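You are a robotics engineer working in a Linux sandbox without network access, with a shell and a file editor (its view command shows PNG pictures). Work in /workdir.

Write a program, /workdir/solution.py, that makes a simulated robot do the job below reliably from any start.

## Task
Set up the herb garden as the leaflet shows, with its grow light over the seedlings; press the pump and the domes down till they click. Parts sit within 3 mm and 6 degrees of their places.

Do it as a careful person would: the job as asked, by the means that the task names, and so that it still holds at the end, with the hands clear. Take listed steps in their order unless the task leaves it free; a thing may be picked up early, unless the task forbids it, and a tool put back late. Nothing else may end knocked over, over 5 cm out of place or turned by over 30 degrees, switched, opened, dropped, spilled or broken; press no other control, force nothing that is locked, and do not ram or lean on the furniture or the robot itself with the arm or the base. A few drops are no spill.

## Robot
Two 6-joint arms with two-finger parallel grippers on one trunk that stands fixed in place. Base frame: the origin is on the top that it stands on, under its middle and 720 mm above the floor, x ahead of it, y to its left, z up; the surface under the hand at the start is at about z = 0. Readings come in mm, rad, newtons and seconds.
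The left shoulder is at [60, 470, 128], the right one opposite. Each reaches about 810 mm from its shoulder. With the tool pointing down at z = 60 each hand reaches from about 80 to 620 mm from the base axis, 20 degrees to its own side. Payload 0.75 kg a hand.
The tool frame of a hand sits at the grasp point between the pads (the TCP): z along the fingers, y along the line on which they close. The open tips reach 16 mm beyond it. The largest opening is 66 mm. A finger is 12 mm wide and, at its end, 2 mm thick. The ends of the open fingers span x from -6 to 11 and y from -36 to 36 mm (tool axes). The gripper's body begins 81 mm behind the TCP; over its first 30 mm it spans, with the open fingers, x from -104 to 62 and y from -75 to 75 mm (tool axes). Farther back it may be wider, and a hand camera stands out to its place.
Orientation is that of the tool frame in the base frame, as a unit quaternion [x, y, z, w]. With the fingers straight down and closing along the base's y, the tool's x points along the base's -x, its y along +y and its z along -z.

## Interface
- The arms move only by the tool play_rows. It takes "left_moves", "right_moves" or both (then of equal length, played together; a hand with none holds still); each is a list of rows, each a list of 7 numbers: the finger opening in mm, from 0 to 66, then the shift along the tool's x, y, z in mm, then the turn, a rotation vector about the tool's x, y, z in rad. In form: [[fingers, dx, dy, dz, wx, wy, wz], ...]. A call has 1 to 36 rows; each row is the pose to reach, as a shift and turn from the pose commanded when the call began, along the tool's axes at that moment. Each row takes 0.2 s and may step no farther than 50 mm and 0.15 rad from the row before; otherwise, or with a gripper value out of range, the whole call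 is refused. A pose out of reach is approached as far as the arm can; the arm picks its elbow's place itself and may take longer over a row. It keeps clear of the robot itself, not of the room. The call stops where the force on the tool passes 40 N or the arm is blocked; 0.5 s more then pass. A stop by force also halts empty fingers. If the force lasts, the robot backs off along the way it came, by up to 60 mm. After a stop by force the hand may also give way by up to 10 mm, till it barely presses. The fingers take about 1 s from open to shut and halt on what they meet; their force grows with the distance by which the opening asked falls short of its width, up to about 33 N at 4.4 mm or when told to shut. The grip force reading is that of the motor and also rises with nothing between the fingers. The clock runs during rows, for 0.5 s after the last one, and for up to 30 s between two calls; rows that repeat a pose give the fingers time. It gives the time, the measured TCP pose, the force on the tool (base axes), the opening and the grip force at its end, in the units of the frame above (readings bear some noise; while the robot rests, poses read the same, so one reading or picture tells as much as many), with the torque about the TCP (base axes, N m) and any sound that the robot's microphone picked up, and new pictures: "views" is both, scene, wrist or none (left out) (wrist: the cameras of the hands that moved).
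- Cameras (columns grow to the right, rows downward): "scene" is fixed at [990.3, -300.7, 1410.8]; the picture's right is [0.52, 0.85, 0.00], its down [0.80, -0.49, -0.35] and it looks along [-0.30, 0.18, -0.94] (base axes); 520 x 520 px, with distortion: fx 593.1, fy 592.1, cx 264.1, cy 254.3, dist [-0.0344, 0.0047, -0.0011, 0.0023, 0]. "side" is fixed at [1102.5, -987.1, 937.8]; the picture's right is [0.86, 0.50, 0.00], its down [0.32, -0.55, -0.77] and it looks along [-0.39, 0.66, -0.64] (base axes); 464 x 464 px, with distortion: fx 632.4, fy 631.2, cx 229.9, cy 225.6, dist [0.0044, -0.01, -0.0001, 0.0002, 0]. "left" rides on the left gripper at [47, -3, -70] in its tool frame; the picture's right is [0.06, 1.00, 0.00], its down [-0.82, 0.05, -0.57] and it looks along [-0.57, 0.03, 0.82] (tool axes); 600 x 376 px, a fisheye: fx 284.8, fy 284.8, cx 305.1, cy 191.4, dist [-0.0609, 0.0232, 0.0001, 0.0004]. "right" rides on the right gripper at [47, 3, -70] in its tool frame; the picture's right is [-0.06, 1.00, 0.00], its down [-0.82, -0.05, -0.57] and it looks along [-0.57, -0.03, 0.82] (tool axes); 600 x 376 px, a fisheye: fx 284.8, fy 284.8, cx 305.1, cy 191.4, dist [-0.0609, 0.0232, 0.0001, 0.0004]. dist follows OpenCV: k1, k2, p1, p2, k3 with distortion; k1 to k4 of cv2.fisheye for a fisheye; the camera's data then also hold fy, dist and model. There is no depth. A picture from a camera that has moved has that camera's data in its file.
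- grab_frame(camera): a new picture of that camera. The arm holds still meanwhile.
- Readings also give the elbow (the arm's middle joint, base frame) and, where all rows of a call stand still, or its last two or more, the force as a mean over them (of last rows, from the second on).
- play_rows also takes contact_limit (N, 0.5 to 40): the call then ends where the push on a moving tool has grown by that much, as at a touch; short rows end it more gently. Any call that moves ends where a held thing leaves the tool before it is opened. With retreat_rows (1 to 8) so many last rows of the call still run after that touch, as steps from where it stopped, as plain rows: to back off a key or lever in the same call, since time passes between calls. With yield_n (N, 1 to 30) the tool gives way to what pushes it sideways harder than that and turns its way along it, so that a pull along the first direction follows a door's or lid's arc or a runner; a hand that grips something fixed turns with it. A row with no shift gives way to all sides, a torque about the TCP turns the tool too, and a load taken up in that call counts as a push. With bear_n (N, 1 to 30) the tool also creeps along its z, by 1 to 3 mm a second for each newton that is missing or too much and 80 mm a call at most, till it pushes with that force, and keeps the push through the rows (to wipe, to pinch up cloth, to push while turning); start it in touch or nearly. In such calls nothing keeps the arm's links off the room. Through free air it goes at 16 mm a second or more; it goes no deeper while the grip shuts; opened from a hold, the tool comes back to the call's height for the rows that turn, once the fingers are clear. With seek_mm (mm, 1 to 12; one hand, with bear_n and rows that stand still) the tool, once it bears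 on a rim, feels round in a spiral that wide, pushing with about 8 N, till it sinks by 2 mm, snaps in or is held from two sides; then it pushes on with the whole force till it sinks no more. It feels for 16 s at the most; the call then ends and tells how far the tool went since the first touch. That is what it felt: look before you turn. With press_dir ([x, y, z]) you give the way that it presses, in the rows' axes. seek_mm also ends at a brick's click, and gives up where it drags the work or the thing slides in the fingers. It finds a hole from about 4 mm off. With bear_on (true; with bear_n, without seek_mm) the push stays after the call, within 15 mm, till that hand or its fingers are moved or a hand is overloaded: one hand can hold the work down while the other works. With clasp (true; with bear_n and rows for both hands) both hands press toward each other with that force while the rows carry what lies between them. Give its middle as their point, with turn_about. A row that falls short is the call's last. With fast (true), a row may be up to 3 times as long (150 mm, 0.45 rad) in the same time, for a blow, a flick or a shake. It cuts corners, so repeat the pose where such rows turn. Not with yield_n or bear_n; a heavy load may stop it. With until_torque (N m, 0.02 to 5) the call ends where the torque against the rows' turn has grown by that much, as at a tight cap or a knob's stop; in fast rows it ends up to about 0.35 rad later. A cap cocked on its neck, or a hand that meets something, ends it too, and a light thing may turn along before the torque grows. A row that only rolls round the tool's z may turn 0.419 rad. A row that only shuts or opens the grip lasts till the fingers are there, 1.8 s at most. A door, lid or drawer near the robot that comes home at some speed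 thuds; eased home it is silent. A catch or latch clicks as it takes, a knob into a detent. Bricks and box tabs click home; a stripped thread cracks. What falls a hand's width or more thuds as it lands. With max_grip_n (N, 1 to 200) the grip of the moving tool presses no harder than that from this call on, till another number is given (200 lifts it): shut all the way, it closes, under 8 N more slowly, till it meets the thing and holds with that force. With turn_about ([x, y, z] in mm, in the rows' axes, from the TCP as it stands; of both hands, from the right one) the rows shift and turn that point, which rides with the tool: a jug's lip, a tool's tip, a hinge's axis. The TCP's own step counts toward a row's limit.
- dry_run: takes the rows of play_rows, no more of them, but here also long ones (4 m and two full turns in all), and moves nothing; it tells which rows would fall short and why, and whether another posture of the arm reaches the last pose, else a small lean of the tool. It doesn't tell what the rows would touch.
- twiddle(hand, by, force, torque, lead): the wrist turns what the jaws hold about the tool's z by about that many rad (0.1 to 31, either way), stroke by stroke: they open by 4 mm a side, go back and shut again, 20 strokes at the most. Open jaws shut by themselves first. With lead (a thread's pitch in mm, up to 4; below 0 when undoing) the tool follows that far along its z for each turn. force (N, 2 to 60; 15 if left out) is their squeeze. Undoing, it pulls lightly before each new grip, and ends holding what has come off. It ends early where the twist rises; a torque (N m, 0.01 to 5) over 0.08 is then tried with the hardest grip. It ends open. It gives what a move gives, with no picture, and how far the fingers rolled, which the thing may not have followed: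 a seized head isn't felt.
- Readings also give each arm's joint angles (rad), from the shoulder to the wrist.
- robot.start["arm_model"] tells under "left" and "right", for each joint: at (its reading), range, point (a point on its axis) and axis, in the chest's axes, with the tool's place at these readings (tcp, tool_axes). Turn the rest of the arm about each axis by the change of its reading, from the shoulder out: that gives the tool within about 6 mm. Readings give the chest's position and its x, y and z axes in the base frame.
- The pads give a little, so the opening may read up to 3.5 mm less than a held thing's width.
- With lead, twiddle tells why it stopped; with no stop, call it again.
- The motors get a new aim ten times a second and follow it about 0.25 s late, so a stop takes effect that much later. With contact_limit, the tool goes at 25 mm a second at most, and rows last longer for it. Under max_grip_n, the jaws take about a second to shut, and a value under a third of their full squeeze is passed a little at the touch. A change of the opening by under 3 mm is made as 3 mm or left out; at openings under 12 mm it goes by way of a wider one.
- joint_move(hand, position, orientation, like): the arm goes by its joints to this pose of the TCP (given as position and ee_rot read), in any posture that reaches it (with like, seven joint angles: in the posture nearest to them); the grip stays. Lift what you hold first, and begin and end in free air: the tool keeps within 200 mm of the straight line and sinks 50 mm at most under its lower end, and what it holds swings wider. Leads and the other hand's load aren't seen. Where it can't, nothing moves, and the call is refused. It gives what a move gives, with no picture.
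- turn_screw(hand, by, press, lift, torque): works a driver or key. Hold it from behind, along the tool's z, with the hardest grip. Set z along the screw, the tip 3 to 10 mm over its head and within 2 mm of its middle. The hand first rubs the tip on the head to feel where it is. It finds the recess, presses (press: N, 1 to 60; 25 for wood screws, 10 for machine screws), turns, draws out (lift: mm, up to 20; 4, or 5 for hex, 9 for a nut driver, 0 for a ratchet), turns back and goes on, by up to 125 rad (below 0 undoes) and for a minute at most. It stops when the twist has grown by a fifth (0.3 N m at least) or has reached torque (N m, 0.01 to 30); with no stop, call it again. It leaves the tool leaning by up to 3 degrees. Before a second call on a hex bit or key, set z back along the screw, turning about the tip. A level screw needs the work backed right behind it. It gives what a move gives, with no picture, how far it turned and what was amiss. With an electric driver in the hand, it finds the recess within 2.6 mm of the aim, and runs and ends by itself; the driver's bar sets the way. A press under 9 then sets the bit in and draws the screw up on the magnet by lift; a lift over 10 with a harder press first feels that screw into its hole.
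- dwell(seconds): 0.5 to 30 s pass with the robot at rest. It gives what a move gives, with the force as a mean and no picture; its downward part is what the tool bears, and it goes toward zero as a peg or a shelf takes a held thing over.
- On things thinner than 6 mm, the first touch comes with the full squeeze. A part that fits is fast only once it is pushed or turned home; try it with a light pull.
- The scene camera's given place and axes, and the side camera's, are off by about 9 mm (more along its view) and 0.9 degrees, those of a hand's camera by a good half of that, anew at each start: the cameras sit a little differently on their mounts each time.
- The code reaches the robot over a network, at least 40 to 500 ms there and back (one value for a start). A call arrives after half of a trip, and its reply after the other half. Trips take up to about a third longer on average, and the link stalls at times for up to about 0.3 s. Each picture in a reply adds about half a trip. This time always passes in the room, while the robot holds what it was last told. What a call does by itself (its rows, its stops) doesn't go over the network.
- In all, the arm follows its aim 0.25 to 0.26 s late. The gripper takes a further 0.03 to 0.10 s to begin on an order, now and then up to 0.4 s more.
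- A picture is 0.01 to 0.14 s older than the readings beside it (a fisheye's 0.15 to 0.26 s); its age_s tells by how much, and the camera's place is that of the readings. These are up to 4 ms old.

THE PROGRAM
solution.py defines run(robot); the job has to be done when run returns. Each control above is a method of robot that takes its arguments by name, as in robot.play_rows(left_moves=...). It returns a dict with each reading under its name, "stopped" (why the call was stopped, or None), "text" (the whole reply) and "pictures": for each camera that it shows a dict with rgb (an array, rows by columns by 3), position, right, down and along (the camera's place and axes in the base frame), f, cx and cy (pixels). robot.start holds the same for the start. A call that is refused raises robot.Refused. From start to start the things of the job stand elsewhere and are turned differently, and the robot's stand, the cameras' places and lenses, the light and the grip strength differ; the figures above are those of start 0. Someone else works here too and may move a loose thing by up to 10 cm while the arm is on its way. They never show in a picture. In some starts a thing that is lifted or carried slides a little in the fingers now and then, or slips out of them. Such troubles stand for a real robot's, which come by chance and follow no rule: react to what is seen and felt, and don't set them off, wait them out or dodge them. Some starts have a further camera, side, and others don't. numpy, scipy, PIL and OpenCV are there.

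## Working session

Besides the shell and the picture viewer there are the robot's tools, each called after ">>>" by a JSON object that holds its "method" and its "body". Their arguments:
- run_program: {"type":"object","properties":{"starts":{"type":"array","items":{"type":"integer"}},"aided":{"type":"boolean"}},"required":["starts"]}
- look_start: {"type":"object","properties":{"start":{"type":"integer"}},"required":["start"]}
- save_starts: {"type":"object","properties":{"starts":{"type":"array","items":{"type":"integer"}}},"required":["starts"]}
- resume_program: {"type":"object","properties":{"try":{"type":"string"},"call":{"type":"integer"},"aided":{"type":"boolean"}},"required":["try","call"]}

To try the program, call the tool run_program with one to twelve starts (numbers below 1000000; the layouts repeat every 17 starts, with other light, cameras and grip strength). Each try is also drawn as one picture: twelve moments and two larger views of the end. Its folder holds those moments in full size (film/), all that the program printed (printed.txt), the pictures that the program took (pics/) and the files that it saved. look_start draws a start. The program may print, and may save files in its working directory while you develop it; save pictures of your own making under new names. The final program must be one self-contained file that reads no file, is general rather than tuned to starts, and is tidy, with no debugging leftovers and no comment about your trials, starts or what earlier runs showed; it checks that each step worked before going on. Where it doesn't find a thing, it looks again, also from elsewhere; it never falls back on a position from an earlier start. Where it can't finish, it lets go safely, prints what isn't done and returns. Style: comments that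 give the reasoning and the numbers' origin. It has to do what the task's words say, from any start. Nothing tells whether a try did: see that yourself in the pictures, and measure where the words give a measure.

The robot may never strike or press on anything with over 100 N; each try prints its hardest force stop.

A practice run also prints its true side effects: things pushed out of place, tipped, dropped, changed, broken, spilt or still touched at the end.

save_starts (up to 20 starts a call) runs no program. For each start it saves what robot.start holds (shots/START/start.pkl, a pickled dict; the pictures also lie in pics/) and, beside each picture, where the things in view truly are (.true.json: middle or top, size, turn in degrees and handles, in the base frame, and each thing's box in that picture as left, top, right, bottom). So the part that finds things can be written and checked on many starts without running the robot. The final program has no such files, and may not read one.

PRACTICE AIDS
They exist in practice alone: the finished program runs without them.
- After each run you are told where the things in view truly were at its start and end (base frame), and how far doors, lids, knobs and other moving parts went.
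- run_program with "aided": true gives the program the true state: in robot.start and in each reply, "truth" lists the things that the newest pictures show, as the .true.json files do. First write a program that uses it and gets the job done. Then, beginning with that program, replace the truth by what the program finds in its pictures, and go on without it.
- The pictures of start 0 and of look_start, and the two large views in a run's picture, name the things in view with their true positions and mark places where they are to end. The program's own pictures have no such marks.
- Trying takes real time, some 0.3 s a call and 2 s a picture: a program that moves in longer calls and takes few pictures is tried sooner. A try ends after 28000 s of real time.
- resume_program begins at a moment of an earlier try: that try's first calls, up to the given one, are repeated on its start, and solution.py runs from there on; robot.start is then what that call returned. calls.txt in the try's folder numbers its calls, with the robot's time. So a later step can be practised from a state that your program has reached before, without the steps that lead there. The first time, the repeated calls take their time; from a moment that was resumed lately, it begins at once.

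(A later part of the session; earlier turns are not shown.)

```bash
cd /workdir && cat src/10* src/20* src/40*
```

```text
"""Set up the herb garden as its leaflet shows.

Units are mm, radians and newtons; poses are 4 x 4 matrices in the base frame.
"""
import contextlib
import functools
import itertools
import re
import types

import cv2
import numpy as np
from scipy.spatial import ConvexHull
from scipy.spatial.transform import Rotation

DEG = np.pi / 180
X, Y, Z = np.eye(3)


class Trouble(Exception):
    """A step did not work out; the text says which."""


class Stopped(Trouble):
    """The robot ended a move early."""


class Misfit(Trouble):
    """A part doesn't go in as it is held."""


class Lost(Trouble):
    """A thing is nowhere to be seen."""


# ---------------------------------------------------------------- geometry

def rot_x(a):
    c, s = np.cos(a), np.sin(a)
    return np.array([[1.0, 0, 0], [0, c, -s], [0, s, c]])


def rot_y(a):
    c, s = np.cos(a), np.sin(a)
    return np.array([[c, 0, s], [0, 1.0, 0], [-s, 0, c]])


def rot_z(a):
    c, s = np.cos(a), np.sin(a)
    return np.array([[c, -s, 0], [s, c, 0], [0, 0, 1.0]])


def turn(vector):
    """The rotation matrix of a rotation vector."""
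    return cv2.Rodrigues(np.array(vector, float))[0]


def turn_of(matrix):
    """The rotation vector of a rotation matrix."""
    return Rotation.from_matrix(matrix).as_rotvec()


def pose(place=(0, 0, 0), axes=None):
    result = np.eye(4)
    result[:3, 3] = place
    if axes is not None:
        result[:3, :3] = axes
    return result


def inverse(frame):
    return pose(-frame[:3, :3].T @ frame[:3, 3], frame[:3, :3].T)


def apply(frame, points):
    return np.asarray(points, float) @ frame[:3, :3].T + frame[:3, 3]


def local(frame, points):
    return (np.asarray(points, float) - frame[:3, 3]) @ frame[:3, :3]


def shifted(frame, shift):
    return pose(frame[:3, 3] + shift, frame[:3, :3])


def twisted(frame, twist):
    """The frame turned about its own origin by twist[:3] and moved by twist[3:] (base axes)."""
    return pose(frame[:3, 3] + twist[3:], turn(twist[:3]) @ frame[:3, :3])


def twist_to(start, goal):
    return np.r_[turn_of(goal[:3, :3] @ start[:3, :3].T), goal[:3, 3] - start[:3, 3]]


def norm(vectors):
    return np.sqrt(np.sum(np.square(vectors), axis=-1))


def unit(vectors):
    vectors = np.asarray(vectors, float)
    return vectors / (norm(vectors)[..., None] + 1e-12)


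def angle_between(a, b):
    return np.arccos(np.clip(np.sum(unit(a) * unit(b), axis=-1), -1, 1))


def cross_matrix(v):
    zero = np.zeros(v.shape[:-1])
    x, y, z = v[..., 0], v[..., 1], v[..., 2]
    return np.stack([zero, -z, y, z, zero, -x, -y, x, zero], -1).reshape(v.shape + (3,))


def hand_axes(heading, lean, roll=0.0):
    """Tool axes with the fingers leaning from straight down toward the heading."""
    return rot_z(heading) @ rot_y(np.pi - lean) @ rot_z(roll)


# -------------------------------------------------------------- kinematics
# Link lengths and joint ranges are those of robot.start["arm_model"]. The six angles used here
# are waist, shoulder, elbow, forearm roll, wrist pitch and wrist roll; the left arm reports
# waist and rolls with the opposite sign.

SIDES = ("left", "right")
SHOULDER = {"left": np.array([60.0, 470, 128]), "right": np.array([60.0, -470, 128])}
UPPER_ARM = np.array([59.55, 0, 300])
UPPER_LENGTH, FOREARM, HAND = norm(UPPER_ARM), 300.0, 200.0
CRANK = np.arctan2(UPPER_ARM[0], UPPER_ARM[2])
JOINT_LOW = np.array([-3.05, -1.81, 0.03, -3.05, -1.83, -3.05])
JOINT_HIGH = np.array([3.05, 1.22, 3.10, 3.05, 2.19, 3.05])


def chain(side, q):
    """The tool's pose, and a point on each joint's axis with that axis."""
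    base = SHOULDER[side]
    waist = rot_z(q[0])
    elbow = base + waist @ rot_y(q[1]) @ UPPER_ARM
    forearm = waist @ rot_y(q[1] + q[2])
    wrist = elbow + forearm[:, 2] * FOREARM
    rolled = forearm @ rot_z(q[3])
    tool = rolled @ rot_y(q[4]) @ rot_z(q[5])
    points = np.array([base, base, elbow, elbow, wrist, wrist])
    axes = np.array([Z, waist[:, 1], waist[:, 1], forearm[:, 2], rolled[:, 1], tool[:, 2]])
    return pose(wrist + tool[:, 2] * HAND, tool), points, axes


def forward(side, q):
    return chain(side, q)[0]


def joints_for(side, tools):
    """Joint angles (elbow up, wrist bent down) for one tool pose or a stack; NaN out of reach."""
    axes = tools[..., :3, :3]
    wrist = tools[..., :3, 3] - axes[..., 2] * HAND - SHOULDER[side]
    cosine = (np.sum(wrist ** 2, -1) - UPPER_LENGTH ** 2 - FOREARM ** 2) / (2 * UPPER_LENGTH * FOREARM)
    bend = np.arccos(np.where(np.abs(cosine) <= 1, cosine, np.nan))
    waist = np.arctan2(wrist[..., 1], wrist[..., 0])
    shoulder = (np.arctan2(norm(wrist[..., :2]), wrist[..., 2]) - CRANK
                - np.arctan2(FOREARM * np.sin(bend), UPPER_LENGTH + FOREARM * np.cos(bend)))
    slope = shoulder + bend + CRANK
    cw, sw, cs, ss = np.cos(waist), np.sin(waist), np.cos(slope), np.sin(slope)
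    forearm = np.stack([cw * cs, sw * cs, -ss, -sw, cw, 0 * cw, cw * ss, sw * ss, cs], -1)
    m = forearm.reshape(axes.shape) @ axes
    return np.stack([waist, shoulder, bend + CRANK, np.arctan2(m[..., 1, 2], m[..., 0, 2]),
                     np.arccos(np.clip(m[..., 2, 2], -1, 1)), np.arctan2(m[..., 2, 1], -m[..., 2, 0])], -1)


# ----------------------------------------------------------------- cameras

class View:
    """One picture with its lens and the camera's pose (axes: right, down, along)."""

    def __init__(self, name, picture):
        self.name = name
        self.rgb = picture["rgb"]
        self.focal = np.array([picture["f"], picture.get("fy", picture["f"])])
        self.centre = np.array([picture["cx"], picture["cy"]])
        self.dist = np.r_[picture.get("dist", []), np.zeros(5)]
        self.fisheye = picture.get("model") == "fisheye"
        axes = np.array([picture["right"], picture["down"], picture["along"]]).T
        self.pose = pose(picture["position"], Rotation.from_matrix(axes).as_matrix())
        self.q = None          # the arm's joint readings
        self.cover = []        # the hands and what they held, which hide things in this picture
        self.cast = np.zeros(2)
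        self.cache = {}

    @property
    def place(self):
        return self.pose[:3, 3]

    def _stretch(self, angle):
        k, square = self.dist, angle * angle
        return 1 + square * (k[0] + square * (k[1] + square * (k[2] + square * k[3])))

    def pixels_of(self, seen):
        """Pixels of points given in the camera's axes."""
        if self.fisheye:
            radius = norm(seen[..., :2]) + 1e-9
            angle = np.arctan2(radius, seen[..., 2])
            return seen[..., :2] * (angle * self._stretch(angle) / radius)[..., None] * self.focal + self.centre
        k = self.dist
        depth = np.maximum(seen[..., 2], 1e-6)
        x, y = np.clip(seen[..., 0] / depth, -2, 2), np.clip(seen[..., 1] / depth, -2, 2)
        square = x * x + y * y
        gain = 1 + square * (k[0] + square * (k[1] + square * k[4]))
        return np.stack([x * gain + 2 * k[2] * x * y + k[3] * (square + 2 * x * x),
                         y * gain + k[2] * (square + 2 * y * y) + 2 * k[3] * x * y], -1) * self.focal + self.centre

    def project(self, points):
        return self.pixels_of(local(self.pose, points))

    def bearings(self, pixels):
        """Unit rays through pixels, in the camera's axes."""
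        flat = (np.asarray(pixels, float) - self.centre) / self.focal
        if self.fisheye:
            radius = norm(flat) + 1e-9
            angle = radius
            for _ in range(8):
                angle = radius / self._stretch(angle)
            return np.concatenate([flat * (np.sin(angle) / radius)[..., None], np.cos(angle)[..., None]], -1)
        ray = np.concatenate([flat, np.ones(flat.shape[:-1] + (1,))], -1)
        for _ in range(6):
            ray[..., :2] += flat - (self.pixels_of(ray) - self.centre) / self.focal
        return unit(ray)

    def rays(self, pixels):
        return self.bearings(pixels) @ self.pose[:3, :3].T

    def at_height(self, pixels, height):
        rays = self.rays(pixels)
        return self.place + rays * ((height - self.place[2]) / rays[..., 2])[..., None]


# -------------------------------------------------------------------- arms
# A joint is a spring with dry friction: it trails a moving command by a fixed angle, and inside
# that band it creeps toward the command. So each command leads its joint by the band, and comes
# back to the middle at the end. The bands and the sag are measured on this arm, in degrees.

BAND = np.array([0.12, 1.15, 0.45, 0.12, 0.25, 0.1]) * DEG
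CREEP_ROWS = np.array([25, 100, 7, 10, 7, 15])                  # the creep's time constants, in rows
STIFFNESS = np.array([160.0, 240, 290, 60, 140, 16]) * 1000     # N mm / rad
OPEN = 66.0


def sag(q):
    """How far the arm's weight holds the joints off their command."""
    reach = UPPER_LENGTH * np.sin(q[1] + CRANK) + FOREARM * np.sin(q[1] + q[2])
    return np.array([0, 0.004 * (reach - 115), 0.45, 0, 0.03, 0]) * DEG


def line(start, goal, shift, angle=None):
    """Poses on the straight line after start, up to the goal, in steps of at most this shift and angle."""
    twist = twist_to(start, goal)
    count = int(np.ceil(max(norm(twist[3:]) / shift, norm(twist[:3]) / (angle or shift / 300), 1e-9)))
    return np.array([twisted(start, twist * k / count) for k in range(1, count + 1)])


def arm_pieces(side, q, opening):
    """An arm's hand and links as things."""
    tool, points, axes = chain(side, q)
    links = [(points[0], unit(points[2] - points[0])), (points[2], axes[3])]
    return [Thing("hand", tool, hand_shape(round(opening)))] + [
        Thing("link", pose(start, np.c_[np.cross(axes[1], along), axes[1], along]), LINK) for start, along in links]


class Arm:
    """One arm. Its joints (q) and poses are the true ones, as far as it is calibrated."""

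    def __init__(self, robot, side):
        self.robot, self.side = robot, side
        self.errors = np.zeros(12)
        self.cast = np.zeros(2)
        self.asked = OPEN
        self.held = None               # the thing in the hand, its pose in the tool's frame and its width
        self.in_hand = None
        self.gripped = None            # its pose in the tool's frame when the fingers closed
        self.width = 0.0
        self.clicks = 0                # how many were heard while this arm moved
        self.note(robot.start)
        self.mount = inverse(self.tool) @ View(side, robot.start["pictures"][side]).pose
        self.command = self.reading - sag(self.reading)

    def note(self, reply):
        axes = Rotation.from_quat(reply[self.side + "_ee_rot"]).as_matrix()
        mirror = -1 if self.side == "left" else 1
        angles = np.delete(reply[self.side + "_joint angles"], 2) * [mirror, 1, 1, mirror, 1, mirror]
        # Pose and joint angles each bear their own noise, so their mean is the better reading.
        from_pose = joints_for(self.side, pose(reply[self.side + "_position"], axes))
        self.reading = np.where(np.abs(from_pose - angles) < DEG, (from_pose + angles) / 2, angles)
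        self.opening = reply[self.side + "_width"]
        self.reply = reply
        if self.held:
            self.held.pose = self.tool @ self.in_hand

    @property
    def q(self):
        return self.reading + self.errors[:6]

    @property
    def tool(self):
        return forward(self.side, self.q)

    @property
    def camera(self):
        """The camera's pose in the tool's frame."""
        return twisted(self.mount, self.errors[6:])

    def pieces(self):
        return arm_pieces(self.side, self.q, self.opening)

    def locate(self, view):
        tool = forward(self.side, view.q + self.errors[:6])
        view.pose, view.cover[0].pose, view.cast = tool @ self.camera, tool, self.cast

    def send(self, commands, **options):
        """Play these joint commands as rows, within the limits for a row and for a call."""
        poses = [forward(self.side, self.command)]
        for command in commands:
            poses += list(line(poses[-1], forward(self.side, command), 48, 0.144))
        self.command = commands[-1]
        for first in range(1, len(poses), 36):
            rows = [[float(value) for value in (self.asked, *row[:3, 3], *turn_of(row[:3, :3]))]
                    for row in inverse(poses[first - 1]) @ poses[first:first + 36]]
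            try:
                self.note(self.robot.play_rows(**{self.side + "_moves": rows}, **options))
                stopped = self.reply["stopped"]
                self.clicks += bool(re.search("heard:.*(snap|click)", self.reply["text"]))
            except self.robot.Refused as refusal:
                stopped = f"a move was refused: {refusal}"
            if stopped:
                self.command = self.reading - sag(self.reading)
                raise Stopped(stopped)

    def follow(self, path, free=True):
        """Go through these joint angles, one for each row. In free air, what the arm then misses its
        goal by is a load or a slip in the books of its command, and is allowed for from then on."""
        for part in np.array_split(np.asarray(path) - self.errors[:6], 1 + len(path) // 27):
            rest = part - np.array([sag(q) for q in part])
            speed = np.diff(np.vstack([self.reading, part]), axis=0)
            lead = np.clip(speed * CREEP_ROWS * len(part) / (len(part) + 1.5), -BAND, BAND)
            self.send([*(rest + lead), rest[-1] + lead[-1], rest[-1]])
            if free:
                miss = norm(twist_to(forward(self.side, self.reading), forward(self.side, part[-1]))[3:])
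                self.command = self.command + (self.reading - part[-1]) * 3 / max(miss, 5)

    def straight(self, goal, step=12, free=True):
        path = joints_for(self.side, line(self.tool, goal, step))
        if np.isnan(path).any() or (path[:, 2] < CRANK + 0.12).any():
            raise Trouble("a place is out of the arm's reach")
        self.follow(path, free)

    def settle(self, goal, within):
        """Move to a pose and correct what the move left over. Each move lands some 0.5 mm aside and
        over 1 mm high or low by chance, so a few tries get all that can be got."""
        for _ in range(4):
            twist = twist_to(self.tool, goal)
            if norm(twist[3:] * [1, 1, 0.4]) < within and norm(twist[:3]) < within / 120:
                return
            self.straight(goal, step=9)
        if norm(twist_to(self.tool, goal)[3:]) > 6:
            raise Trouble("something is in the hand's way")

    def lower(self, goal, stage):
        """Go down to a pose by stages; stop, and tell so, where something holds the hand up. The arm
        gives about 2 mm a newton, so it then bears down with a few newtons."""
        for stop in line(self.tool, goal, stage):
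            self.straight(stop, step=5, free=False)
            if self.tool[2, 3] - stop[2, 3] > 4:
                return False
        return True

    def push(self, q, point, force):
        """Stay at a posture and push with a force (a vector) at a point. Each joint's spring is wound up
        by its share of the force; a command that merely lies deeper would also shove sideways."""
        _, points, axes = chain(self.side, q)
        reading = q - self.errors[:6]
        self.send([reading - sag(reading) + np.sum(axes * np.cross(point - points, force), 1) / STIFFNESS] * 4)

    def relax(self):
        """Stop bearing on anything, so that the hand doesn't jump when the fingers open."""
        self.send([self.reading - sag(self.reading)] * 2)

    def fingers(self, opening, **options):
        """Open or shut the fingers, and wait till they rest."""
        self.asked = float(np.clip(opening, 0, OPEN))
        for _ in range(4):
            before = self.opening
            self.send([self.command] * 2, **options)
            if min(abs(self.opening - before), abs(self.opening - self.asked) - 1) < 0.5:
                return

    def holds(self):
        """Whether the fingers stand as wide as what they should hold; the pads give up to 3.5 mm."""
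        return self.width - min(5.5, 0.8 * self.width) < self.opening < self.width + 4
```

```bash
cd /workdir && cat src/50* src/55*
```

```text
# ------------------------------------------------------------------ shapes

COLOURS = ["dark", "white", "glass", "peat", "mint", "leaf", "red", "blue", "paper", "metal"]


class Shape:
    """A rigid thing as convex solids, for collisions and for what hides what, and as edges to fit."""

    def __init__(self):
        self.planes = np.zeros((0, 4))      # outward normal and offset of each face, solid by solid
        self.starts = []                    # each solid's first face
        self.colours = []                   # and its colour
        self.corners = np.zeros((0, 3))
        self.skin = np.zeros((0, 3))        # points on the surface, for when the thing is moved
        # For each point on an edge: place, direction, the two faces' normals, the radius of its
        # rounding, colour, the solid that it belongs to, and whether it shows only as an outline.
        self.edges = np.zeros((0, 16))

    def solid(self, corners, colour="dark", pitch=10):
        hull = ConvexHull(corners)
        self.starts.append(len(self.planes))
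        self.colours.append(COLOURS.index(colour))
        self.planes = np.vstack([self.planes, np.unique(hull.equations.round(4), axis=0)])
        self.corners = np.vstack([self.corners, corners])
        points = []
        for a, b, c in hull.points[hull.simplices]:
            count = int(max(norm(b - a), norm(c - a), norm(c - b)) / pitch * 2) + 1
            i, j = np.triu_indices(count + 1)
            points.append(a + np.outer(i, b - a) / count + np.outer(count - j, c - a) / count)
        points = np.vstack([hull.points[hull.vertices], *points])
        self.skin = np.vstack([self.skin, points[np.unique(np.round(points / pitch), axis=0, return_index=True)[1]]])
        return self

    def edge(self, points, direction, normal_a, normal_b, colour, rounding=0.0, smooth=False, owner=None):
        vectors = np.broadcast_arrays(points, direction, normal_a, normal_b)
        rest = [rounding, COLOURS.index(colour), len(self.starts) - 1 if owner is None else owner, smooth]
        self.edges = np.vstack([self.edges, np.c_[np.hstack(vectors), np.tile(rest, (len(points), 1))]])

    def box(self, low, high, colour="dark", rounding=0.0, solid=True, spacing=None, pitch=10):
        ends = np.array([low, high], float)
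        if solid:
            self.solid(np.array(list(itertools.product(*ends.T))), colour, pitch)
        for along in range(3) if spacing else ():
            length = ends[1, along] - ends[0, along]
            count = max(1, round((length - 2 * rounding) / spacing))
            for side_a, side_b in itertools.product((0, 1), repeat=2):
                a, b = (along + 1) % 3, (along + 2) % 3
                normal_a, normal_b = np.eye(3)[a] * (2 * side_a - 1), np.eye(3)[b] * (2 * side_b - 1)
                points = np.zeros((count, 3))
                points[:, along] = ends[0, along] + rounding + (length - 2 * rounding) * (np.arange(count) + 0.5) / count
                points[:, a], points[:, b] = ends[side_a, a], ends[side_b, b]
                self.edge(points - rounding * (normal_a + normal_b), np.eye(3)[along], normal_a, normal_b,
                          colour, rounding, owner=None if solid else -1)
        return self

    def revolved(self, profile, colour, centre=(0, 0), solid=True, rings=None, rounding=0.0, outline=True):
        """A body round an upright axis; the profile lists (radius, height) from the bottom up."""
        profile, centre = np.array(profile, float), np.r_[centre, 0]
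        if solid:
            angles = np.arange(12) * np.pi / 6
            self.solid(np.array([centre + [1.02 * r * np.cos(a), 1.02 * r * np.sin(a), z] for r, z in profile for a in angles]), colour)
        owner = None if solid else -1
        slopes = unit(np.diff(profile, axis=0))
        normals = np.vstack([[0, -1], slopes[:, ::-1] * [1, -1], [0, 1]])

        def spun(vector, angles):
            return np.c_[vector[0] * np.cos(angles), vector[0] * np.sin(angles), np.full(len(angles), vector[1])]

        for k in range(len(profile)) if rings is None else rings:
            count = int(np.clip(2.5 * profile[k, 0], 16, 48))
            angles = np.arange(count) * 2 * np.pi / count
            inset = rounding * (normals[k] + normals[k + 1]) / (1 + normals[k] @ normals[k + 1])
            self.edge(centre + spun(profile[k] - inset, angles), spun([1, 0], angles + np.pi / 2), spun(normals[k], angles),
                      spun(normals[k + 1], angles), colour, rounding, 0 < k < len(profile) - 1, owner)
        angles = np.arange(36) * np.pi / 18
        for k, slope in enumerate(slopes if outline else ()):
            count = round(norm(profile[k + 1] - profile[k]) / 3.5)
            for share in (np.arange(count) + 0.5) / max(count, 1):
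                self.edge(centre + spun(profile[k] + share * (profile[k + 1] - profile[k]), angles), spun(slope, angles),
                          spun(normals[k + 1], angles - np.pi / 36), spun(normals[k + 1], angles + np.pi / 36), colour, 0, True, owner)
        return self

    def round_hole(self, centre, radius, face, colour):
        """The rim of a hole in a face that looks up (1) or down (-1)."""
        count = int(np.clip(2.5 * radius, 16, 40))
        angles = np.arange(count) * 2 * np.pi / count
        out = np.c_[np.cos(angles), np.sin(angles), np.zeros(count)]
        self.edge(centre + radius * out, np.cross(Z, out), -out, face * Z, colour)
        return self

    def walls(self, centre, inner, outer, height, colour, spacing, foot=False):
        """Four walls round a hole, given by their half widths. The rounded corners give no edges, and the
        foot does only where another colour begins."""
        for out in (X, -X, Y, -Y):
            along = np.cross(Z, out)
            near, far, length = np.abs(out[:2]) @ inner, np.abs(out[:2]) @ outer, np.abs(along[:2]) @ inner
            self.solid(np.array([centre + a * out + b * along + c * Z for a in (near, far) for c in (0, height)
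                                 for b in (-length - far + near, length + far - near)]), colour)
            count = int(2 * length / spacing)
            row = centre + np.outer((2 * np.arange(count) + 1) / count - 1, along) * (length - 0.4 * spacing)
            for (reach, side), (level, face) in itertools.product(((near, -out), (far, out)), ((height, Z), (0, -Z))[:1 + foot]):
                self.edge(row + reach * out + level * Z, along, side, face, colour)
        return self

    def distance(self, points):
        """At least how far points lie outside the shape."""
        return np.maximum.reduceat(points @ self.planes[:, :3].T + self.planes[:, 3], self.starts, axis=-1).min(-1)

    def crossings(self, eye, points):
        """Where the lines from the eye (0) through the points (1) enter each solid; inf for a miss."""
        slope = (points - eye) @ self.planes[:, :3].T + 1e-9
        at = -(self.planes[:, :3] @ eye + self.planes[:, 3]) / slope
        enter = np.maximum.reduceat(np.where(slope < 0, at, 0), self.starts, axis=1)
        leave = np.minimum.reduceat(np.where(slope > 0, at, np.inf), self.starts, axis=1)
        return np.where(enter < leave, enter, np.inf)


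class Thing:
    """A shape at a pose. It may be a copy, which keeps where its original was at some moment."""

    def __init__(self, kind, frame, shape=None, original=None):
        self.kind, self.pose, self.original = kind, frame, original or self
        self.shape = shape or SHAPES[kind]
        self.shown = 0          # how many points of its outline the pictures of the last fit could show
        self.support = 0.0      # the share of them that they bore out
        self.supports = []      # the same picture by picture; near 1 where one shows little of it
        self.low, self.high = self.shape.corners.min(0), self.shape.corners.max(0)
        self.middle = (self.low + self.high) / 2
        self.radius = norm(self.shape.corners - self.middle).max()

    @property
    def centre(self):
        return apply(self.pose, self.middle)

    @property
    def corners(self):
        return apply(self.pose, self.shape.corners)

    def distance(self, points, cap):
        """How far the points lie outside; only distances under the cap are worked out."""
        result = np.full(points.shape[:-1], float(cap))
        own = local(self.pose, points)
        near = ((own > self.low - cap) & (own < self.high + cap)).all(-1)
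        if near.any():
            result[near] = np.minimum(self.shape.distance(own[near]), cap)
        return result

    def in_sight_lines(self, eye, points):
        rays, to_middle = unit(points - eye), self.centre - eye
        along = np.maximum(rays @ to_middle, 0)
        return to_middle @ to_middle - along ** 2 < self.radius ** 2


# ------------------------------------------------------------------- parts
# The sizes are measured from close-up pictures. A part's origin is the middle of its underside as
# it stands in the garden. The tank's x runs from the light's socket toward the float's tube.

RIM, FLOOR = 85.0, 6.0
SOCKET, TUBE = np.array([-138.5, 0, 0]), np.array([102.8, -32.9, 0])
HOLES = (-68.0, 0.0, 68.0)
LEAFLET_LEAN = 0.55


def tank_shape():
    shape = Shape().box((-122, -55, 0), (122, 55, 2), "white")
    shape.walls(0 * Z, (121.4, 54), (124.8, 57.5), RIM, "white", 7)
    shape.walls(SOCKET, (10.25, 10.25), (14, 14), RIM, "white", 3.5)
    shape.box(SOCKET + [-14, -14, 0], SOCKET + [14, 14, RIM - 8], "white", rounding=0.9, spacing=5.1)
    shape.walls(FLOOR * Z, (21.15, 16.15), (24.3, 19.3), 6, "mint", 3.5, foot=True)
    return shape.revolved([(14.2, FLOOR), (14.2, 28)], "red", TUBE[:2]).round_hole(TUBE + 28 * Z, 11.8, 1, "red")


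def deck_shape():
    shape = Shape().box((-120.5, -53.5, 0), (120.5, 53.5, 4), "mint", spacing=7)
    for height, face in ((0, -1), (4, 1)):
        shape.round_hole(TUBE + height * Z, 5, face, "mint")
        for x in HOLES:
            shape.round_hole(np.array([x, 0, height]), 24.2, face, "mint")
    for x in (111, -111):
        shape.box((x - 2.8, -14, 4), (x + 2.8, 14, 22), "mint", rounding=0.9, spacing=3.9, pitch=5)
    return shape


def leaflet_shape():
    """The sheet leans back on its stand; the origin is the middle of its foot."""
    back = unit([-LEAFLET_LEAN, 0, 1])
    face, top = np.cross(Y, back), back * 265 / back[2]
    shape = Shape().solid(np.array([corner + y * Y for corner in (0 * X, top, top * [1, 0, 0]) for y in (-210, 210)]), "paper")
    shape.edge(np.outer(np.arange(-200, 201, 10), Y), Y, face, -Z, "paper")
    for sign in (1, -1):
        shape.edge(np.outer(np.arange(10, 300, 10), back) + sign * 210 * Y, back, face, -face + sign * 0.01 * Y, "paper")
    return shape


SHAPES = {
    "tank": tank_shape(),
    "deck": deck_shape(),
    "leaflet": leaflet_shape(),
    "pump": Shape().box((-20, -15, 0), (20, 15, 23.3), "dark", rounding=2.5, spacing=2.9, pitch=5)
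                   .revolved([(4.2, 23.3), (4.2, 31)], "blue"),
    "float": Shape().revolved([(10.65, 0), (10.65, 17.2)], "white", rounding=1.5)
                    .revolved([(3.85, 17.2), (3.85, 105)], "red", rounding=2.5),
    "pot": Shape().revolved([(16, 0), (23.3, 40)], "dark").revolved([(27.5, 40), (27.5, 43)], "dark")
                  .revolved([(23.2, 43), (23.2, 55)], "dark").round_hole(55 * Z, 20.3, 1, "dark"),
    "seedling": Shape().revolved([(12.9, 0), (19.1, 39), (19.1, 56)], "peat", rounding=1)
                       .revolved([(6, 60), (16, 67), (14, 75)], "leaf", rings=[], outline=False),
    "dome": Shape().revolved([(26.5, 0), (26.5, 30), (18.3, 47.4), (10, 50)], "glass", rings=[0, 1, 2])
                   .revolved([(6.8, 50), (6.8, 61.5)], "mint", rounding=1),
    "light": Shape().box((-9, -9, 0), (9, 9, 197), "metal", spacing=6.1)
                    .box((-8.5, -8.4, 197), (228.5, 8.4, 213), "white", rounding=1.5, spacing=6.1),
}
ROUND = ("float", "pot", "seedling", "dome")

# The ways in which each thing can rest on the table, the usual ones first.
ON_SIDE, OVER = rot_x(-90 * DEG), rot_x(180 * DEG)
RESTS = {
    "tank": [np.eye(3)], "deck": [np.eye(3)], "leaflet": [np.eye(3)],
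    "pump": [np.eye(3), ON_SIDE, rot_y(90 * DEG), rot_x(153 * DEG)],
    "float": [np.eye(3), rot_y(94.5 * DEG)],
    "pot": [np.eye(3), rot_y(76 * DEG), OVER],
    "seedling": [np.eye(3), rot_y(81 * DEG)],
    "dome": [np.eye(3), rot_y(90 * DEG), rot_y(115 * DEG)],
    "light": [ON_SIDE, ON_SIDE.T],
}


def resting(kind, axes, place):
    """The pose in which a thing, so turned, has its middle over a place and its lowest point at its height."""
    corners = SHAPES[kind].corners @ axes.T
    middle = (corners.min(0) + corners.max(0)) / 2
    return pose(place - np.r_[middle[:2], corners[:, 2].min()], axes)


@functools.cache
def hand_shape(opening, whole=True):
    """The two fingers; if whole, also the rail, the camera, the bracket opposite to it and the wrist."""
    shape = Shape()
    sections = ((16, (-4, 9), (0, 2)), (0, (-9, 12), (0.5, 8)), (-42, (-25, 23), (4, 26)),
                (-55, (-30, 28), (5, 27)), (-80, (-24, 24), (5, 27)))
    for sign in (1, -1):
        shape.solid(np.array([[x, sign * (opening / 2 + y), z] for z, xs, ys in sections for x in xs for y in ys]), pitch=7)
    if whole:
        shape.box((-30, -77, -100), (30, 77, -79), pitch=12).box((30, -22, -111), (62, 22, -70), pitch=12)
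        shape.box((-104, -27, -150), (-30, 27, -90), pitch=18).box((-35, -32, -220), (35, 32, -100), pitch=24)
    return shape


LINK = Shape().box((-35, -38, -25), (35, 38, 310), pitch=100)       # the forearm, or the upper arm

# Where a part is taken: the point between the pads, the line on which they close, the width there,
# how far the fingertips go beyond that point, and a cost that puts the better grips first.
GRIPS = {
    "pump": [((0, 0, 18), axis, width, depth, cost + (8 - depth) / 10) for depth in (8, 4) for axis, width, cost in ((Y, 30, 0), (X, 40, 0.2))],
    "float": [((0, 0, 96), Y, 7.7, 8, 0), ((0, 0, 70), Y, 7.7, 6, 0.3), ((0, 0, 10), Y, 21, 4, 0.6)],
    "deck": [((x, 0, 14), X, 5.6, depth, (7 - depth) / 8) for x in (111, -111) for depth in (7, 3.5)],
    "pot": [((0, 0, 41.5), Y, 55, 6, 0)],
    "seedling": [((0, 0, 48), Y, 38.2, 6, 0)],
    "dome": [((0, 0, 57), Y, 13.6, depth, (5 - depth) / 8) for depth in (5, 2.5)] + [((0, 0, 22), Y, 53, 6, 2)],
    "light": [(site, axis, 17, depth, (10 - depth) / 12) for depth in (10, 4.5) for site, axes in
              [((x, 0, 205), (Y, Z)) for x in (30, 60, 90, 130)] + [((0, 0, z), (X, Y)) for z in (80, 115, 145, 175)] for axis in axes],
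}
BALANCE = {"light": np.array([55.0, 0, 150]), "deck": np.zeros(3)}      # the long parts' centres of weight

# For each part: its height in the tank's frame, and the squeeze (N), which is light for the plants and the thin pots.
LEVEL = {"pump": FLOOR, "float": FLOOR, "deck": 81, "pot": 45, "seedling": 48, "dome": 88, "light": FLOOR}
SQUEEZE = {"pump": 200, "float": 20, "deck": 200, "pot": 10, "seedling": 5, "dome": 200, "light": 200}
# The heights over its place at which a part meets a mouth that it has to enter: the deck first meets the
# float's stem and then the rim. From the height CLEAR, a dome also clears the leaves.
MOUTHS = {"pump": (6,), "float": (22,), "deck": (30, 4), "pot": (40,), "seedling": (52,), "dome": (12,), "light": (79,)}
CLEAR = {kind: mouths[0] + 12 for kind, mouths in MOUTHS.items()} | {"dome": 45}
# The deck's top and the pot's brim, in the frame of the part that goes in: fingers stay above them.
GUARD = {"pot": 40, "seedling": 52}
```

```bash
cd /workdir && cat src/60* src/65*
```

```text
# ------------------------------------------------------------------ vision

def ramp(value, zero, one):
    return np.clip((value - zero) / (one - zero), 0, 1)


def likeness(colour, tint):
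    """How much (0 to 1) tints look like a colour. A tint is log(red / green), log(blue / green) and
    the brightness over that of the table, whose wood reads about (0.25, -0.31, 1)."""
    red, blue, bright = tint[..., 0], tint[..., 1], tint[..., 2]
    warm = red - blue
    grey = ramp(warm, 0.26, 0.1) * ramp(red, -0.26, -0.16) * ramp(blue, 0.35, 0.2)
    if colour == "dark":
        return grey * ramp(bright, 1.15, 0.85)
    if colour == "white":
        return grey * ramp(bright, 0.7, 1.1)
    if colour == "glass":
        return ramp(warm, 0.42, 0.22) * ramp(red, -0.26, -0.16) * ramp(bright, 0.7, 1.1)
    if colour == "peat":
        return ramp(warm, 0.08, 0.2) * ramp(warm, 0.6, 0.42) * ramp(bright, 0.9, 0.62)
    if colour == "mint":
        return ramp(red, -0.12, -0.26) * ramp(blue, -0.46, -0.34) * ramp(blue, 0.02, -0.07)
    if colour == "leaf":
        return ramp(red, -0.12, -0.3) * ramp(blue, -0.32, -0.48)
    if colour == "red":
        return ramp(red, 0.42, 0.7)
    if colour == "blue":
        return ramp(blue, 0.18, 0.36) * ramp(red, -0.1, -0.25)
    if colour == "paper":               # with all its print, it is anything but wood
        return ramp(warm, 0.4, 0.25)
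    return np.full(red.shape, 0.5)      # bare metal mirrors whatever is near


def tints(view):
    """The picture's tints, less the camera's colour cast; the wood in view sets the exposure."""
    if "tints" not in view.cache:
        logs = np.log(cv2.GaussianBlur(view.rgb.astype(np.float32), (0, 0), 0.7) + 6)
        tint = np.stack([logs[..., 0] - logs[..., 1], logs[..., 2] - logs[..., 1], np.exp(logs[..., 1])], -1)
        some = tint[::6, ::6].reshape(-1, 3)
        wood = some[(some[:, 0] > 0.1) & (some[:, 0] < 0.45) & (some[:, 1] < -0.15)]
        tint[..., :2] -= view.cast
        tint[..., 2] /= np.clip(np.median(wood[:, 2]), 80, 150) if len(wood) > 100 else 115
        view.cache["tints"] = tint
    return view.cache["tints"]


def colour_cast(views):
    """The tint of the white things on the table: the tank, the leaflet and the light."""
    white = []
    for view in views:
        pixels = np.mgrid[4:view.rgb.shape[1]:4, 4:view.rgb.shape[0]:4].reshape(2, -1).T
        on_table = (view.rays(pixels)[:, 2] < -0.5) & (view.at_height(pixels, 0)[:, 0] < 680)
        colours = view.rgb[pixels[on_table, 1], pixels[on_table, 0]] + 6.0
        colours = colours[(colours[:, 1] > 140) & (colours.max(1) < 255)]
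        white.append(np.log(colours[:, [0, 2]] / colours[:, 1:2]))
    white, cast = np.vstack(white), np.zeros(2)
    for within in (0.2, 0.15, 0.1, 0.07):
        near = norm(white - cast) < within
        cast = np.median(white[near], 0) if near.sum() > 50 else cast
    return cast


def free_pixels(view):
    """Where the picture shows neither a hand nor the black beyond the fisheye's circle."""
    if "free" not in view.cache:
        pixels = np.mgrid[2:view.rgb.shape[0]:4, 2:view.rgb.shape[1]:4][::-1].transpose(1, 2, 0)
        rays = view.rays(pixels.reshape(-1, 2))
        free = (rays @ view.pose[:3, 2] > 0.57) & ~hidden(view.place, view.place + 600 * rays, view.cover)
        free = cv2.erode(free.reshape(pixels.shape[:2]).astype(np.uint8), np.ones((5, 5), np.uint8))
        view.cache["free"] = cv2.resize(free, view.rgb.shape[1::-1], interpolation=cv2.INTER_NEAREST)
    return view.cache["free"]


def sample(image, pixels):
    flat = pixels.reshape(-1, pixels.shape[-2], 2).astype(np.float32)
    values = cv2.remap(image, flat, None, cv2.INTER_LINEAR, borderMode=cv2.BORDER_REPLICATE)
    return values.reshape(pixels.shape[:-1] + image.shape[2:])


def in_picture(view, points, border=4):
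    seen = local(view.pose, points)
    pixels = view.pixels_of(seen)
    inside = ((pixels > border) & (pixels < np.array(view.rgb.shape[1::-1]) - border - 1)).all(-1)
    return inside & (seen[..., 2] > 0.57 * norm(seen))      # the fisheye's circle ends at about 58 degrees


def hidden(eye, points, things):
    """Which points the things hide from the eye."""
    result = np.zeros(len(points), bool)
    for thing in things:
        near = thing.in_sight_lines(eye, points) & ~result
        if near.any():
            entry = thing.shape.crossings(local(thing.pose, eye), local(thing.pose, points[near])).min(1)
            result[near] = (1 - entry) * norm(points[near] - eye) > 2
    return result


def contour(shape, frame, view, others):
    """The visible points of a shape's edges: their places, the directions across them (outward),
    their colours, and whether the same colour lies beyond."""
    eye = local(frame, view.place)
    edges = shape.edges
    sight = unit(eye - edges[:, :3])
    facing_a, facing_b = np.sum(edges[:, 6:9] * sight, 1), np.sum(edges[:, 9:12] * sight, 1)
    crease = (np.minimum(facing_a, facing_b) > 0.15) & (edges[:, 15] == 0) & (edges[:, 12] < 1)
    chosen = np.flatnonzero(((facing_a > 0) != (facing_b > 0)) | crease)
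    edges, sight, crease = edges[chosen], sight[chosen], crease[chosen]
    out = np.cross(edges[:, 3:6], sight)
    usable = norm(out) > 0.3
    out = unit(out) * np.sign(np.sum(out * (edges[:, 6:9] + edges[:, 9:12]), 1))[:, None]
    points = edges[:, :3] + out * edges[:, 12:13]
    entry = shape.crossings(eye, points + out * np.where(crease, 0, 1.0)[:, None])
    entry[edges[:, 14:15] == np.arange(entry.shape[1])] = np.inf
    usable &= (entry.min(1) - 1) * norm(points - eye) > np.where(crease, -1.5, 0.5)
    alike = crease | (np.isfinite(entry.min(1)) & (np.array(shape.colours)[entry.argmin(1)] == edges[:, 13]))
    points, out = apply(frame, points), out @ frame[:3, :3].T
    usable &= in_picture(view, points)
    margin = out * (3 * norm(points - view.place) / view.focal[0])[:, None]
    for probe in (points + margin, points - margin):
        usable[usable] = ~hidden(view.place, probe[usable], others)
    return points[usable], out[usable], edges[usable, 13].astype(int), alike[usable]


def edge_offsets(view, points, out, colours, alike, reach):
    """How far outward (mm) of each contour point the picture's edge lies, the size of a pixel there,
    and how clear (0 to 1) the edge is. The search goes so many mm either way."""
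    pixel = norm(points - view.place) / view.focal[0]
    span = max(2.5, reach / np.median(pixel))
    step = max(0.5, span / 16)
    offsets = np.arange(-round((span + 2) / step), round((span + 2) / step) + 1) * step
    tint = sample(tints(view), view.project(points[:, None] + out[:, None] * (pixel[:, None] * offsets)[..., None]))
    like = np.zeros(tint.shape[:2])
    for colour in set(colours):
        like[colours == colour] = likeness(COLOURS[colour], tint[colours == colour])
    root = np.sqrt(tint[..., 2:]) * np.exp(0.5 * np.concatenate([tint[..., :2], 0 * tint[..., :1]], -1))
    gap = max(1, round(1.75 / step))
    slope = norm(np.gradient(root, axis=1))[:, gap:-gap] / step
    inside, outside = like[:, :-2 * gap], like[:, 2 * gap:]
    fitting = np.where(alike[:, None], 0.4 * np.maximum(inside, outside), inside * (1 - 0.7 * outside))
    clear = slope / (slope + 0.04) * fitting
    peak = (slope[:, 1:-1] >= slope[:, :-2]) & (slope[:, 1:-1] > slope[:, 2:])
    offsets = offsets[gap:-gap]
    score = clear[:, 1:-1] * peak * np.exp(-0.5 * (offsets[1:-1] / span) ** 2)
    rows, best = np.arange(len(points)), score.argmax(1) + 1
    before, at, after = slope[rows, best - 1], slope[rows, best], slope[rows, best + 1]
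    fine = np.clip(0.5 * (before - after) / np.minimum(before - 2 * at + after, -1e-9), -0.5, 0.5)
    return (offsets[best] + fine * step) * pixel, pixel, clear[rows, best] * (score.max(1) > 0)


class Freedom:
    """How far things may move together in a fit: turns about the pivot's axes (degrees), then shifts along them.
    With an anchor, that counts from this pose of the first thing, so that fit after fit can't drift off."""

    def __init__(self, things, pivot, spread, anchor=None):
        self.things, self.pivot = list(things), pivot
        self.spread = np.array(spread) * ([DEG] * 3 + [1] * 3)
        back = np.eye(4) if anchor is None else inverse(pivot) @ anchor @ inverse(things[0].pose) @ pivot
        self.home = twist_to(np.eye(4), back)


def screens(thing, view, scenery):
    return [other for other in scenery + view.cover if other.original is not thing]


def fit(freedoms, views, scenery, reaches, slack=0.7):
    """Move things until their edges lie on those in the pictures, seeking so far (mm) in each round.
    Each camera may give way by its slack (mm), so that what one picture shows keeps its relative place.
    Leaves each thing's support, and gives the poses to which the cameras gave way."""
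    things = {thing: thing.pose for freedom in freedoms for thing in freedom.things}
    pivots = [freedom.pivot for freedom in freedoms] + [view.pose for view in views]
    # The last unknowns are how much fatter each thing looks in each picture: blur moves outlines by a third of a pixel.
    spread = np.concatenate([freedom.spread for freedom in freedoms]
                            + [give * np.array([0.003] * 3 + [1] * 3) for give in np.broadcast_to(slack, len(views))]
                            + [np.full(len(things) * len(views), 0.3)])
    state, home = np.zeros((2, len(spread)))
    home[:6 * len(freedoms)] = np.ravel([freedom.home for freedom in freedoms])
    columns = {thing: [k for k, freedom in enumerate(freedoms) if thing in freedom.things] for thing in things}
    for reach in reaches:
        slopes, found = [np.zeros((0, len(state)))], [np.zeros((0, 6))]
        for (k, thing), (i, view) in itertools.product(enumerate(things), enumerate(views)):
            points, out, colours, alike = contour(thing.shape, thing.pose, view, screens(thing, view, scenery))
            if len(points) < 3:
                continue
            slope = np.zeros((len(points), len(state)))
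            for column in columns[thing] + [len(freedoms) + i]:
                across = out @ pivots[column][:3, :3] * (1 if column < len(freedoms) else -1)
                slope[:, 6 * column:6 * column + 6] = np.c_[np.cross(local(pivots[column], points), across), across]
            offset, pixel, clear = edge_offsets(view, points, out, colours, alike, reach)
            fat = 6 * len(pivots) + k * len(views) + i
            slope[:, fat] = pixel * ~alike
            slopes.append(slope)
            found.append(np.c_[offset - slope[:, fat] * state[fat], pixel, clear, alike, np.tile([k, i], (len(points), 1))])
        slopes, (offset, pixel, clear, alike, thing_of, view_of) = np.vstack(slopes), np.vstack(found).T
        change = np.zeros(len(state))
        for width in (0.8, 0.5, 0.35):
            # Neighbouring edge points share their errors, so each counts as a third.
            weight = clear / 3 / (pixel ** 2 + 0.1) / (1 + ((offset - slopes @ change) / np.maximum(width * reach, 0.6 * pixel)) ** 2)
            change = np.linalg.solve(slopes.T @ (slopes * weight[:, None]) + np.diag(spread ** -2.0),
                                     slopes.T @ (weight * offset) + (home - state) / spread ** 2)
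        state += change
        moved = [pivot @ twisted(np.eye(4), twist) for pivot, twist in zip(pivots, state[:6 * len(pivots)].reshape(-1, 6))]
        for thing, start in things.items():
            thing.pose = start
            for column in columns[thing][::-1]:
                thing.pose = moved[column] @ inverse(pivots[column]) @ thing.pose
        for view, camera in zip(views, moved[len(freedoms):]):
            view.pose = camera
    for view, camera in zip(views, pivots[len(freedoms):]):
        view.pose = camera
    good = np.minimum(clear / 0.25, 1) * np.exp(-0.5 * ((offset - slopes @ change) / np.hypot(0.8, pixel)) ** 2)
    for k, thing in enumerate(things):
        outline = (thing_of == k) & (alike == 0)
        thing.shown, thing.support = outline.sum(), good[outline].sum() / (outline.sum() + 5)
        thing.supports = [(good[outline & (view_of == i)].sum() + 5) / ((outline & (view_of == i)).sum() + 5) for i in range(len(views))]
    return moved[len(freedoms):]


# ------------------------------------------------------------------ search
# A point inside a thing shows the thing's colour in every picture, while other points do so only
# in some. So the mean likeness over all pictures fills a volume in which the shapes can be sought.

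VOXEL = np.array([5.0, 5.0, 7.0])


@functools.cache
def template(kind, rest):
    """Points in and round a resting thing, with the colour to test and the weight of each."""
    shape, frame = SHAPES[kind], resting(kind, RESTS[kind][rest], np.zeros(3))
    corners = apply(frame, shape.corners)
    low, high = corners.min(0) - [16, 16, -1.5], np.minimum(corners.max(0) + [16, 16, 0], [999, 999, 95])
    points = np.random.default_rng(0).uniform(low, high, (30000, 3))
    own = local(frame, points)
    depths = np.maximum.reduceat(own @ shape.planes[:, :3].T + shape.planes[:, 3], shape.starts, axis=1)
    colours = np.array(shape.colours)[depths.argmin(1)]
    colours[colours == COLOURS.index("metal")] = COLOURS.index("white")      # from above it mirrors the ceiling
    hull = ConvexHull(shape.corners).equations
    inside = depths.min(1) < 0
    outside = (depths.min(1) > 5) & (depths.min(1) < 16) & (((own @ hull[:, :3].T + hull[:, 3]).max(1) > 5) | (kind == "light"))
    if kind == "leaflet":       # only the sheet counts, and its ends tell as much as its long foot
        before = own @ unit([1, 0, LEAFLET_LEAN])
        inside &= before > -10
        outside &= (before > -10) & ((np.abs(own[:, 1]) > 213) | (np.arange(len(own)) % 16 == 0))
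    chosen, weights = [], []
    for colour in np.unique(colours[inside]):
        # A small piece of a rare colour tells more than its size would have it.
        piece = np.flatnonzero(inside & (colours == colour))
        chosen += list(piece[:100])
        weights += [len(piece) ** 0.3 / len(piece[:100])] * len(piece[:100])
    rim = np.flatnonzero(outside)[:130]
    return (points[np.r_[chosen, rim]], colours[np.r_[chosen, rim]],
            np.r_[np.array(weights) / np.sum(weights), np.full(len(rim), -0.8 / len(rim))])


class Volume:
    """How much each colour fills the space over a part of the table."""

    def __init__(self, views, low, high, base):
        self.views, self.base = views, base
        self.low = np.r_[low, base + VOXEL[2] / 2]
        size = np.r_[np.ceil((np.array(high) - low) / VOXEL[:2]), 14].astype(int)
        self.points = (self.low + np.indices(size).reshape(3, -1).T * VOXEL).astype(np.float32)
        filled = np.zeros((len(COLOURS), len(self.points)), np.float32)
        count = np.full(len(self.points), 0.3, np.float32)
        for view in views:
            seen = local(view.pose, self.points)
            index = np.flatnonzero(seen[:, 2] > 0.57 * norm(seen))
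            column, row = np.round(view.pixels_of(seen[index])).astype(int).T
            inside = np.flatnonzero((column >= 0) & (row >= 0) & (column < view.rgb.shape[1]) & (row < view.rgb.shape[0]))
            inside = inside[free_pixels(view)[row[inside], column[inside]] > 0]
            index, tint = index[inside], tints(view)[row[inside], column[inside]]
            weight = np.minimum(300 / norm(seen[index]), 1.3) ** 2
            count[index] += weight
            for k, colour in enumerate(COLOURS[:-1]):
                filled[k, index] += weight * likeness(colour, tint)
        for shoulder in SHOULDER.values():      # the arms' dark feet are no parts
            filled[:, norm(self.points[:, :2] - shoulder[:2]) < 150] = 0
        self.filled = (filled / count).reshape(-1, *size)
        self.filled[COLOURS.index("paper")] **= 4       # so vague a colour counts only where all pictures agree

    def take_out(self, thing):
        """What a known thing explains can't be another."""
        own = local(thing.pose, self.points)
        taken = ((own > thing.low - 5) & (own < thing.high + 5)).all(1)
        if thing.kind != "tank":
            taken[taken] = thing.shape.distance(own[taken]) < 5
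        colours = np.arange(len(COLOURS)) if thing.kind == "leaflet" else np.r_[thing.shape.colours, COLOURS.index("paper")]
        self.filled.reshape(len(COLOURS), -1)[np.unique(colours)[:, None], taken] = 0

    def guesses(self, kind):
        """Poses in which the shape fits best, with their scores, best first."""
        margin = int(Thing(kind, np.eye(4)).radius / VOXEL[0]) + 6
        length, width, height = self.filled.shape[1:]
        padded = {colour: np.pad(self.filled[colour].transpose(2, 0, 1), ((0, 0), (margin,) * 2, (margin,) * 2))
                  for colour in np.unique(template(kind, 0)[1])}
        found = []
        for rest, axes in enumerate(RESTS[kind]):
            points, colours, weights = template(kind, rest)
            turns = 1 if kind in ROUND and abs(axes[2, 2]) > 0.99 else 72 if margin > 20 else 18
            # The leaflet stands with its back to the trunk.
            for yaw in np.arange(-25, 26, 5) * DEG if kind == "leaflet" else np.arange(turns) * 2 * np.pi / turns:
                cells = np.round(points @ rot_z(yaw).T / VOXEL - [0, 0, 0.5]).astype(int) + [margin, margin, 0]
                score = np.zeros((length, width), np.float32)
                for (i, j, k), colour, weight in zip(cells, colours, weights.astype(np.float32)):
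                    score += weight * padded[colour][min(k, height - 1), i:i + length, j:j + width]
                best = np.unravel_index(score.argmax(), score.shape)
                place = np.r_[self.low[:2] + best * VOXEL[:2], self.base]
                found.append((float(score[best]), resting(kind, rot_z(yaw) @ axes, place)))
        return sorted(found, key=lambda guess: -guess[0])


def turn_between(kind, a, b):
    """The angle between two poses of a thing, as far as its symmetry lets it show."""
    if kind in ROUND:
        return angle_between(a[:3, 2], b[:3, 2])
    twins = [b, b @ pose(axes=rot_z(np.pi))] if kind == "pump" else [b]
    return min(norm(twist_to(a, twin)[:3]) for twin in twins)


def best_views(thing, views, scenery, most):
    """The views that show the most of a thing, from the closest."""
    worth = [len(contour(thing.shape, thing.pose, view, screens(thing, view, scenery))[0]) / norm(thing.centre - view.place) for view in views]
    return [views[i] for i in np.argsort(worth)[::-1][:most] if worth[i] > 0]


def presence(thing, views, scenery):
    """How much the pictures show the thing's own colours where it is thought to be; None if they don't show that place."""
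    points, colours, weights = template(thing.kind, 0)
    inside = weights > 0
    points = apply(thing.pose @ inverse(resting(thing.kind, RESTS[thing.kind][0], np.zeros(3))), points[inside])
    colours, weights, shown, total = colours[inside], weights[inside], 0.0, 0.0
    for view in views:
        seen = in_picture(view, points) & (norm(points - view.place) < 450)
        seen[seen] = ~hidden(view.place, points[seen], screens(thing, view, scenery))
        if seen.any():
            tint = sample(tints(view), view.project(points[seen])[None])[0]
            shown += sum((weights[seen] * likeness(COLOURS[colour], tint))[colours[seen] == colour].sum() for colour in set(colours))
            total += weights[seen].sum()
    return shown / total if total > 0.5 else None


def search(kind, volume, scenery):
    """The best candidate for a thing in the volume, fitted to the pictures, or None."""
    guesses = volume.guesses(kind)
    least = max(0.12, 0.65 * guesses[0][0])
    tried, best, best_merit = [], None, 0.0
    for score, frame in sorted(guesses, key=lambda guess: guess[1][2, 2] < 0.99):       # upright is always tried
        twin = any(turn_between(kind, frame, other) < 0.6 and norm(frame[:3, 3] - other[:3, 3]) < 40 for other in tried)
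        if score < least or twin or len(tried) == 7 or (best and best.support > 0.8):
            continue
        tried.append(frame)
        thing = Thing(kind, frame)
        views = best_views(thing, volume.views, scenery, 5)
        tilt = {"tank": 0.3, "leaflet": 0.3, "deck": 4, "light": 3}.get(kind, 12)
        wide = 4 if kind == "leaflet" else 1
        freedom = Freedom([thing], pose(thing.centre), [tilt, tilt, 10, 6 * wide, 6 * wide, 4])
        fit([freedom], views, scenery, np.geomspace(9 * wide, 1.5, 6 + wide), 1.2)
        shown = presence(thing, views, scenery) or 0
        if thing.support > (0.4 if kind == "dome" else 0.5) and shown > 0.4 and thing.support + 0.5 * score > best_merit:
            best, best_merit = thing, thing.support + 0.5 * score
    return best
```

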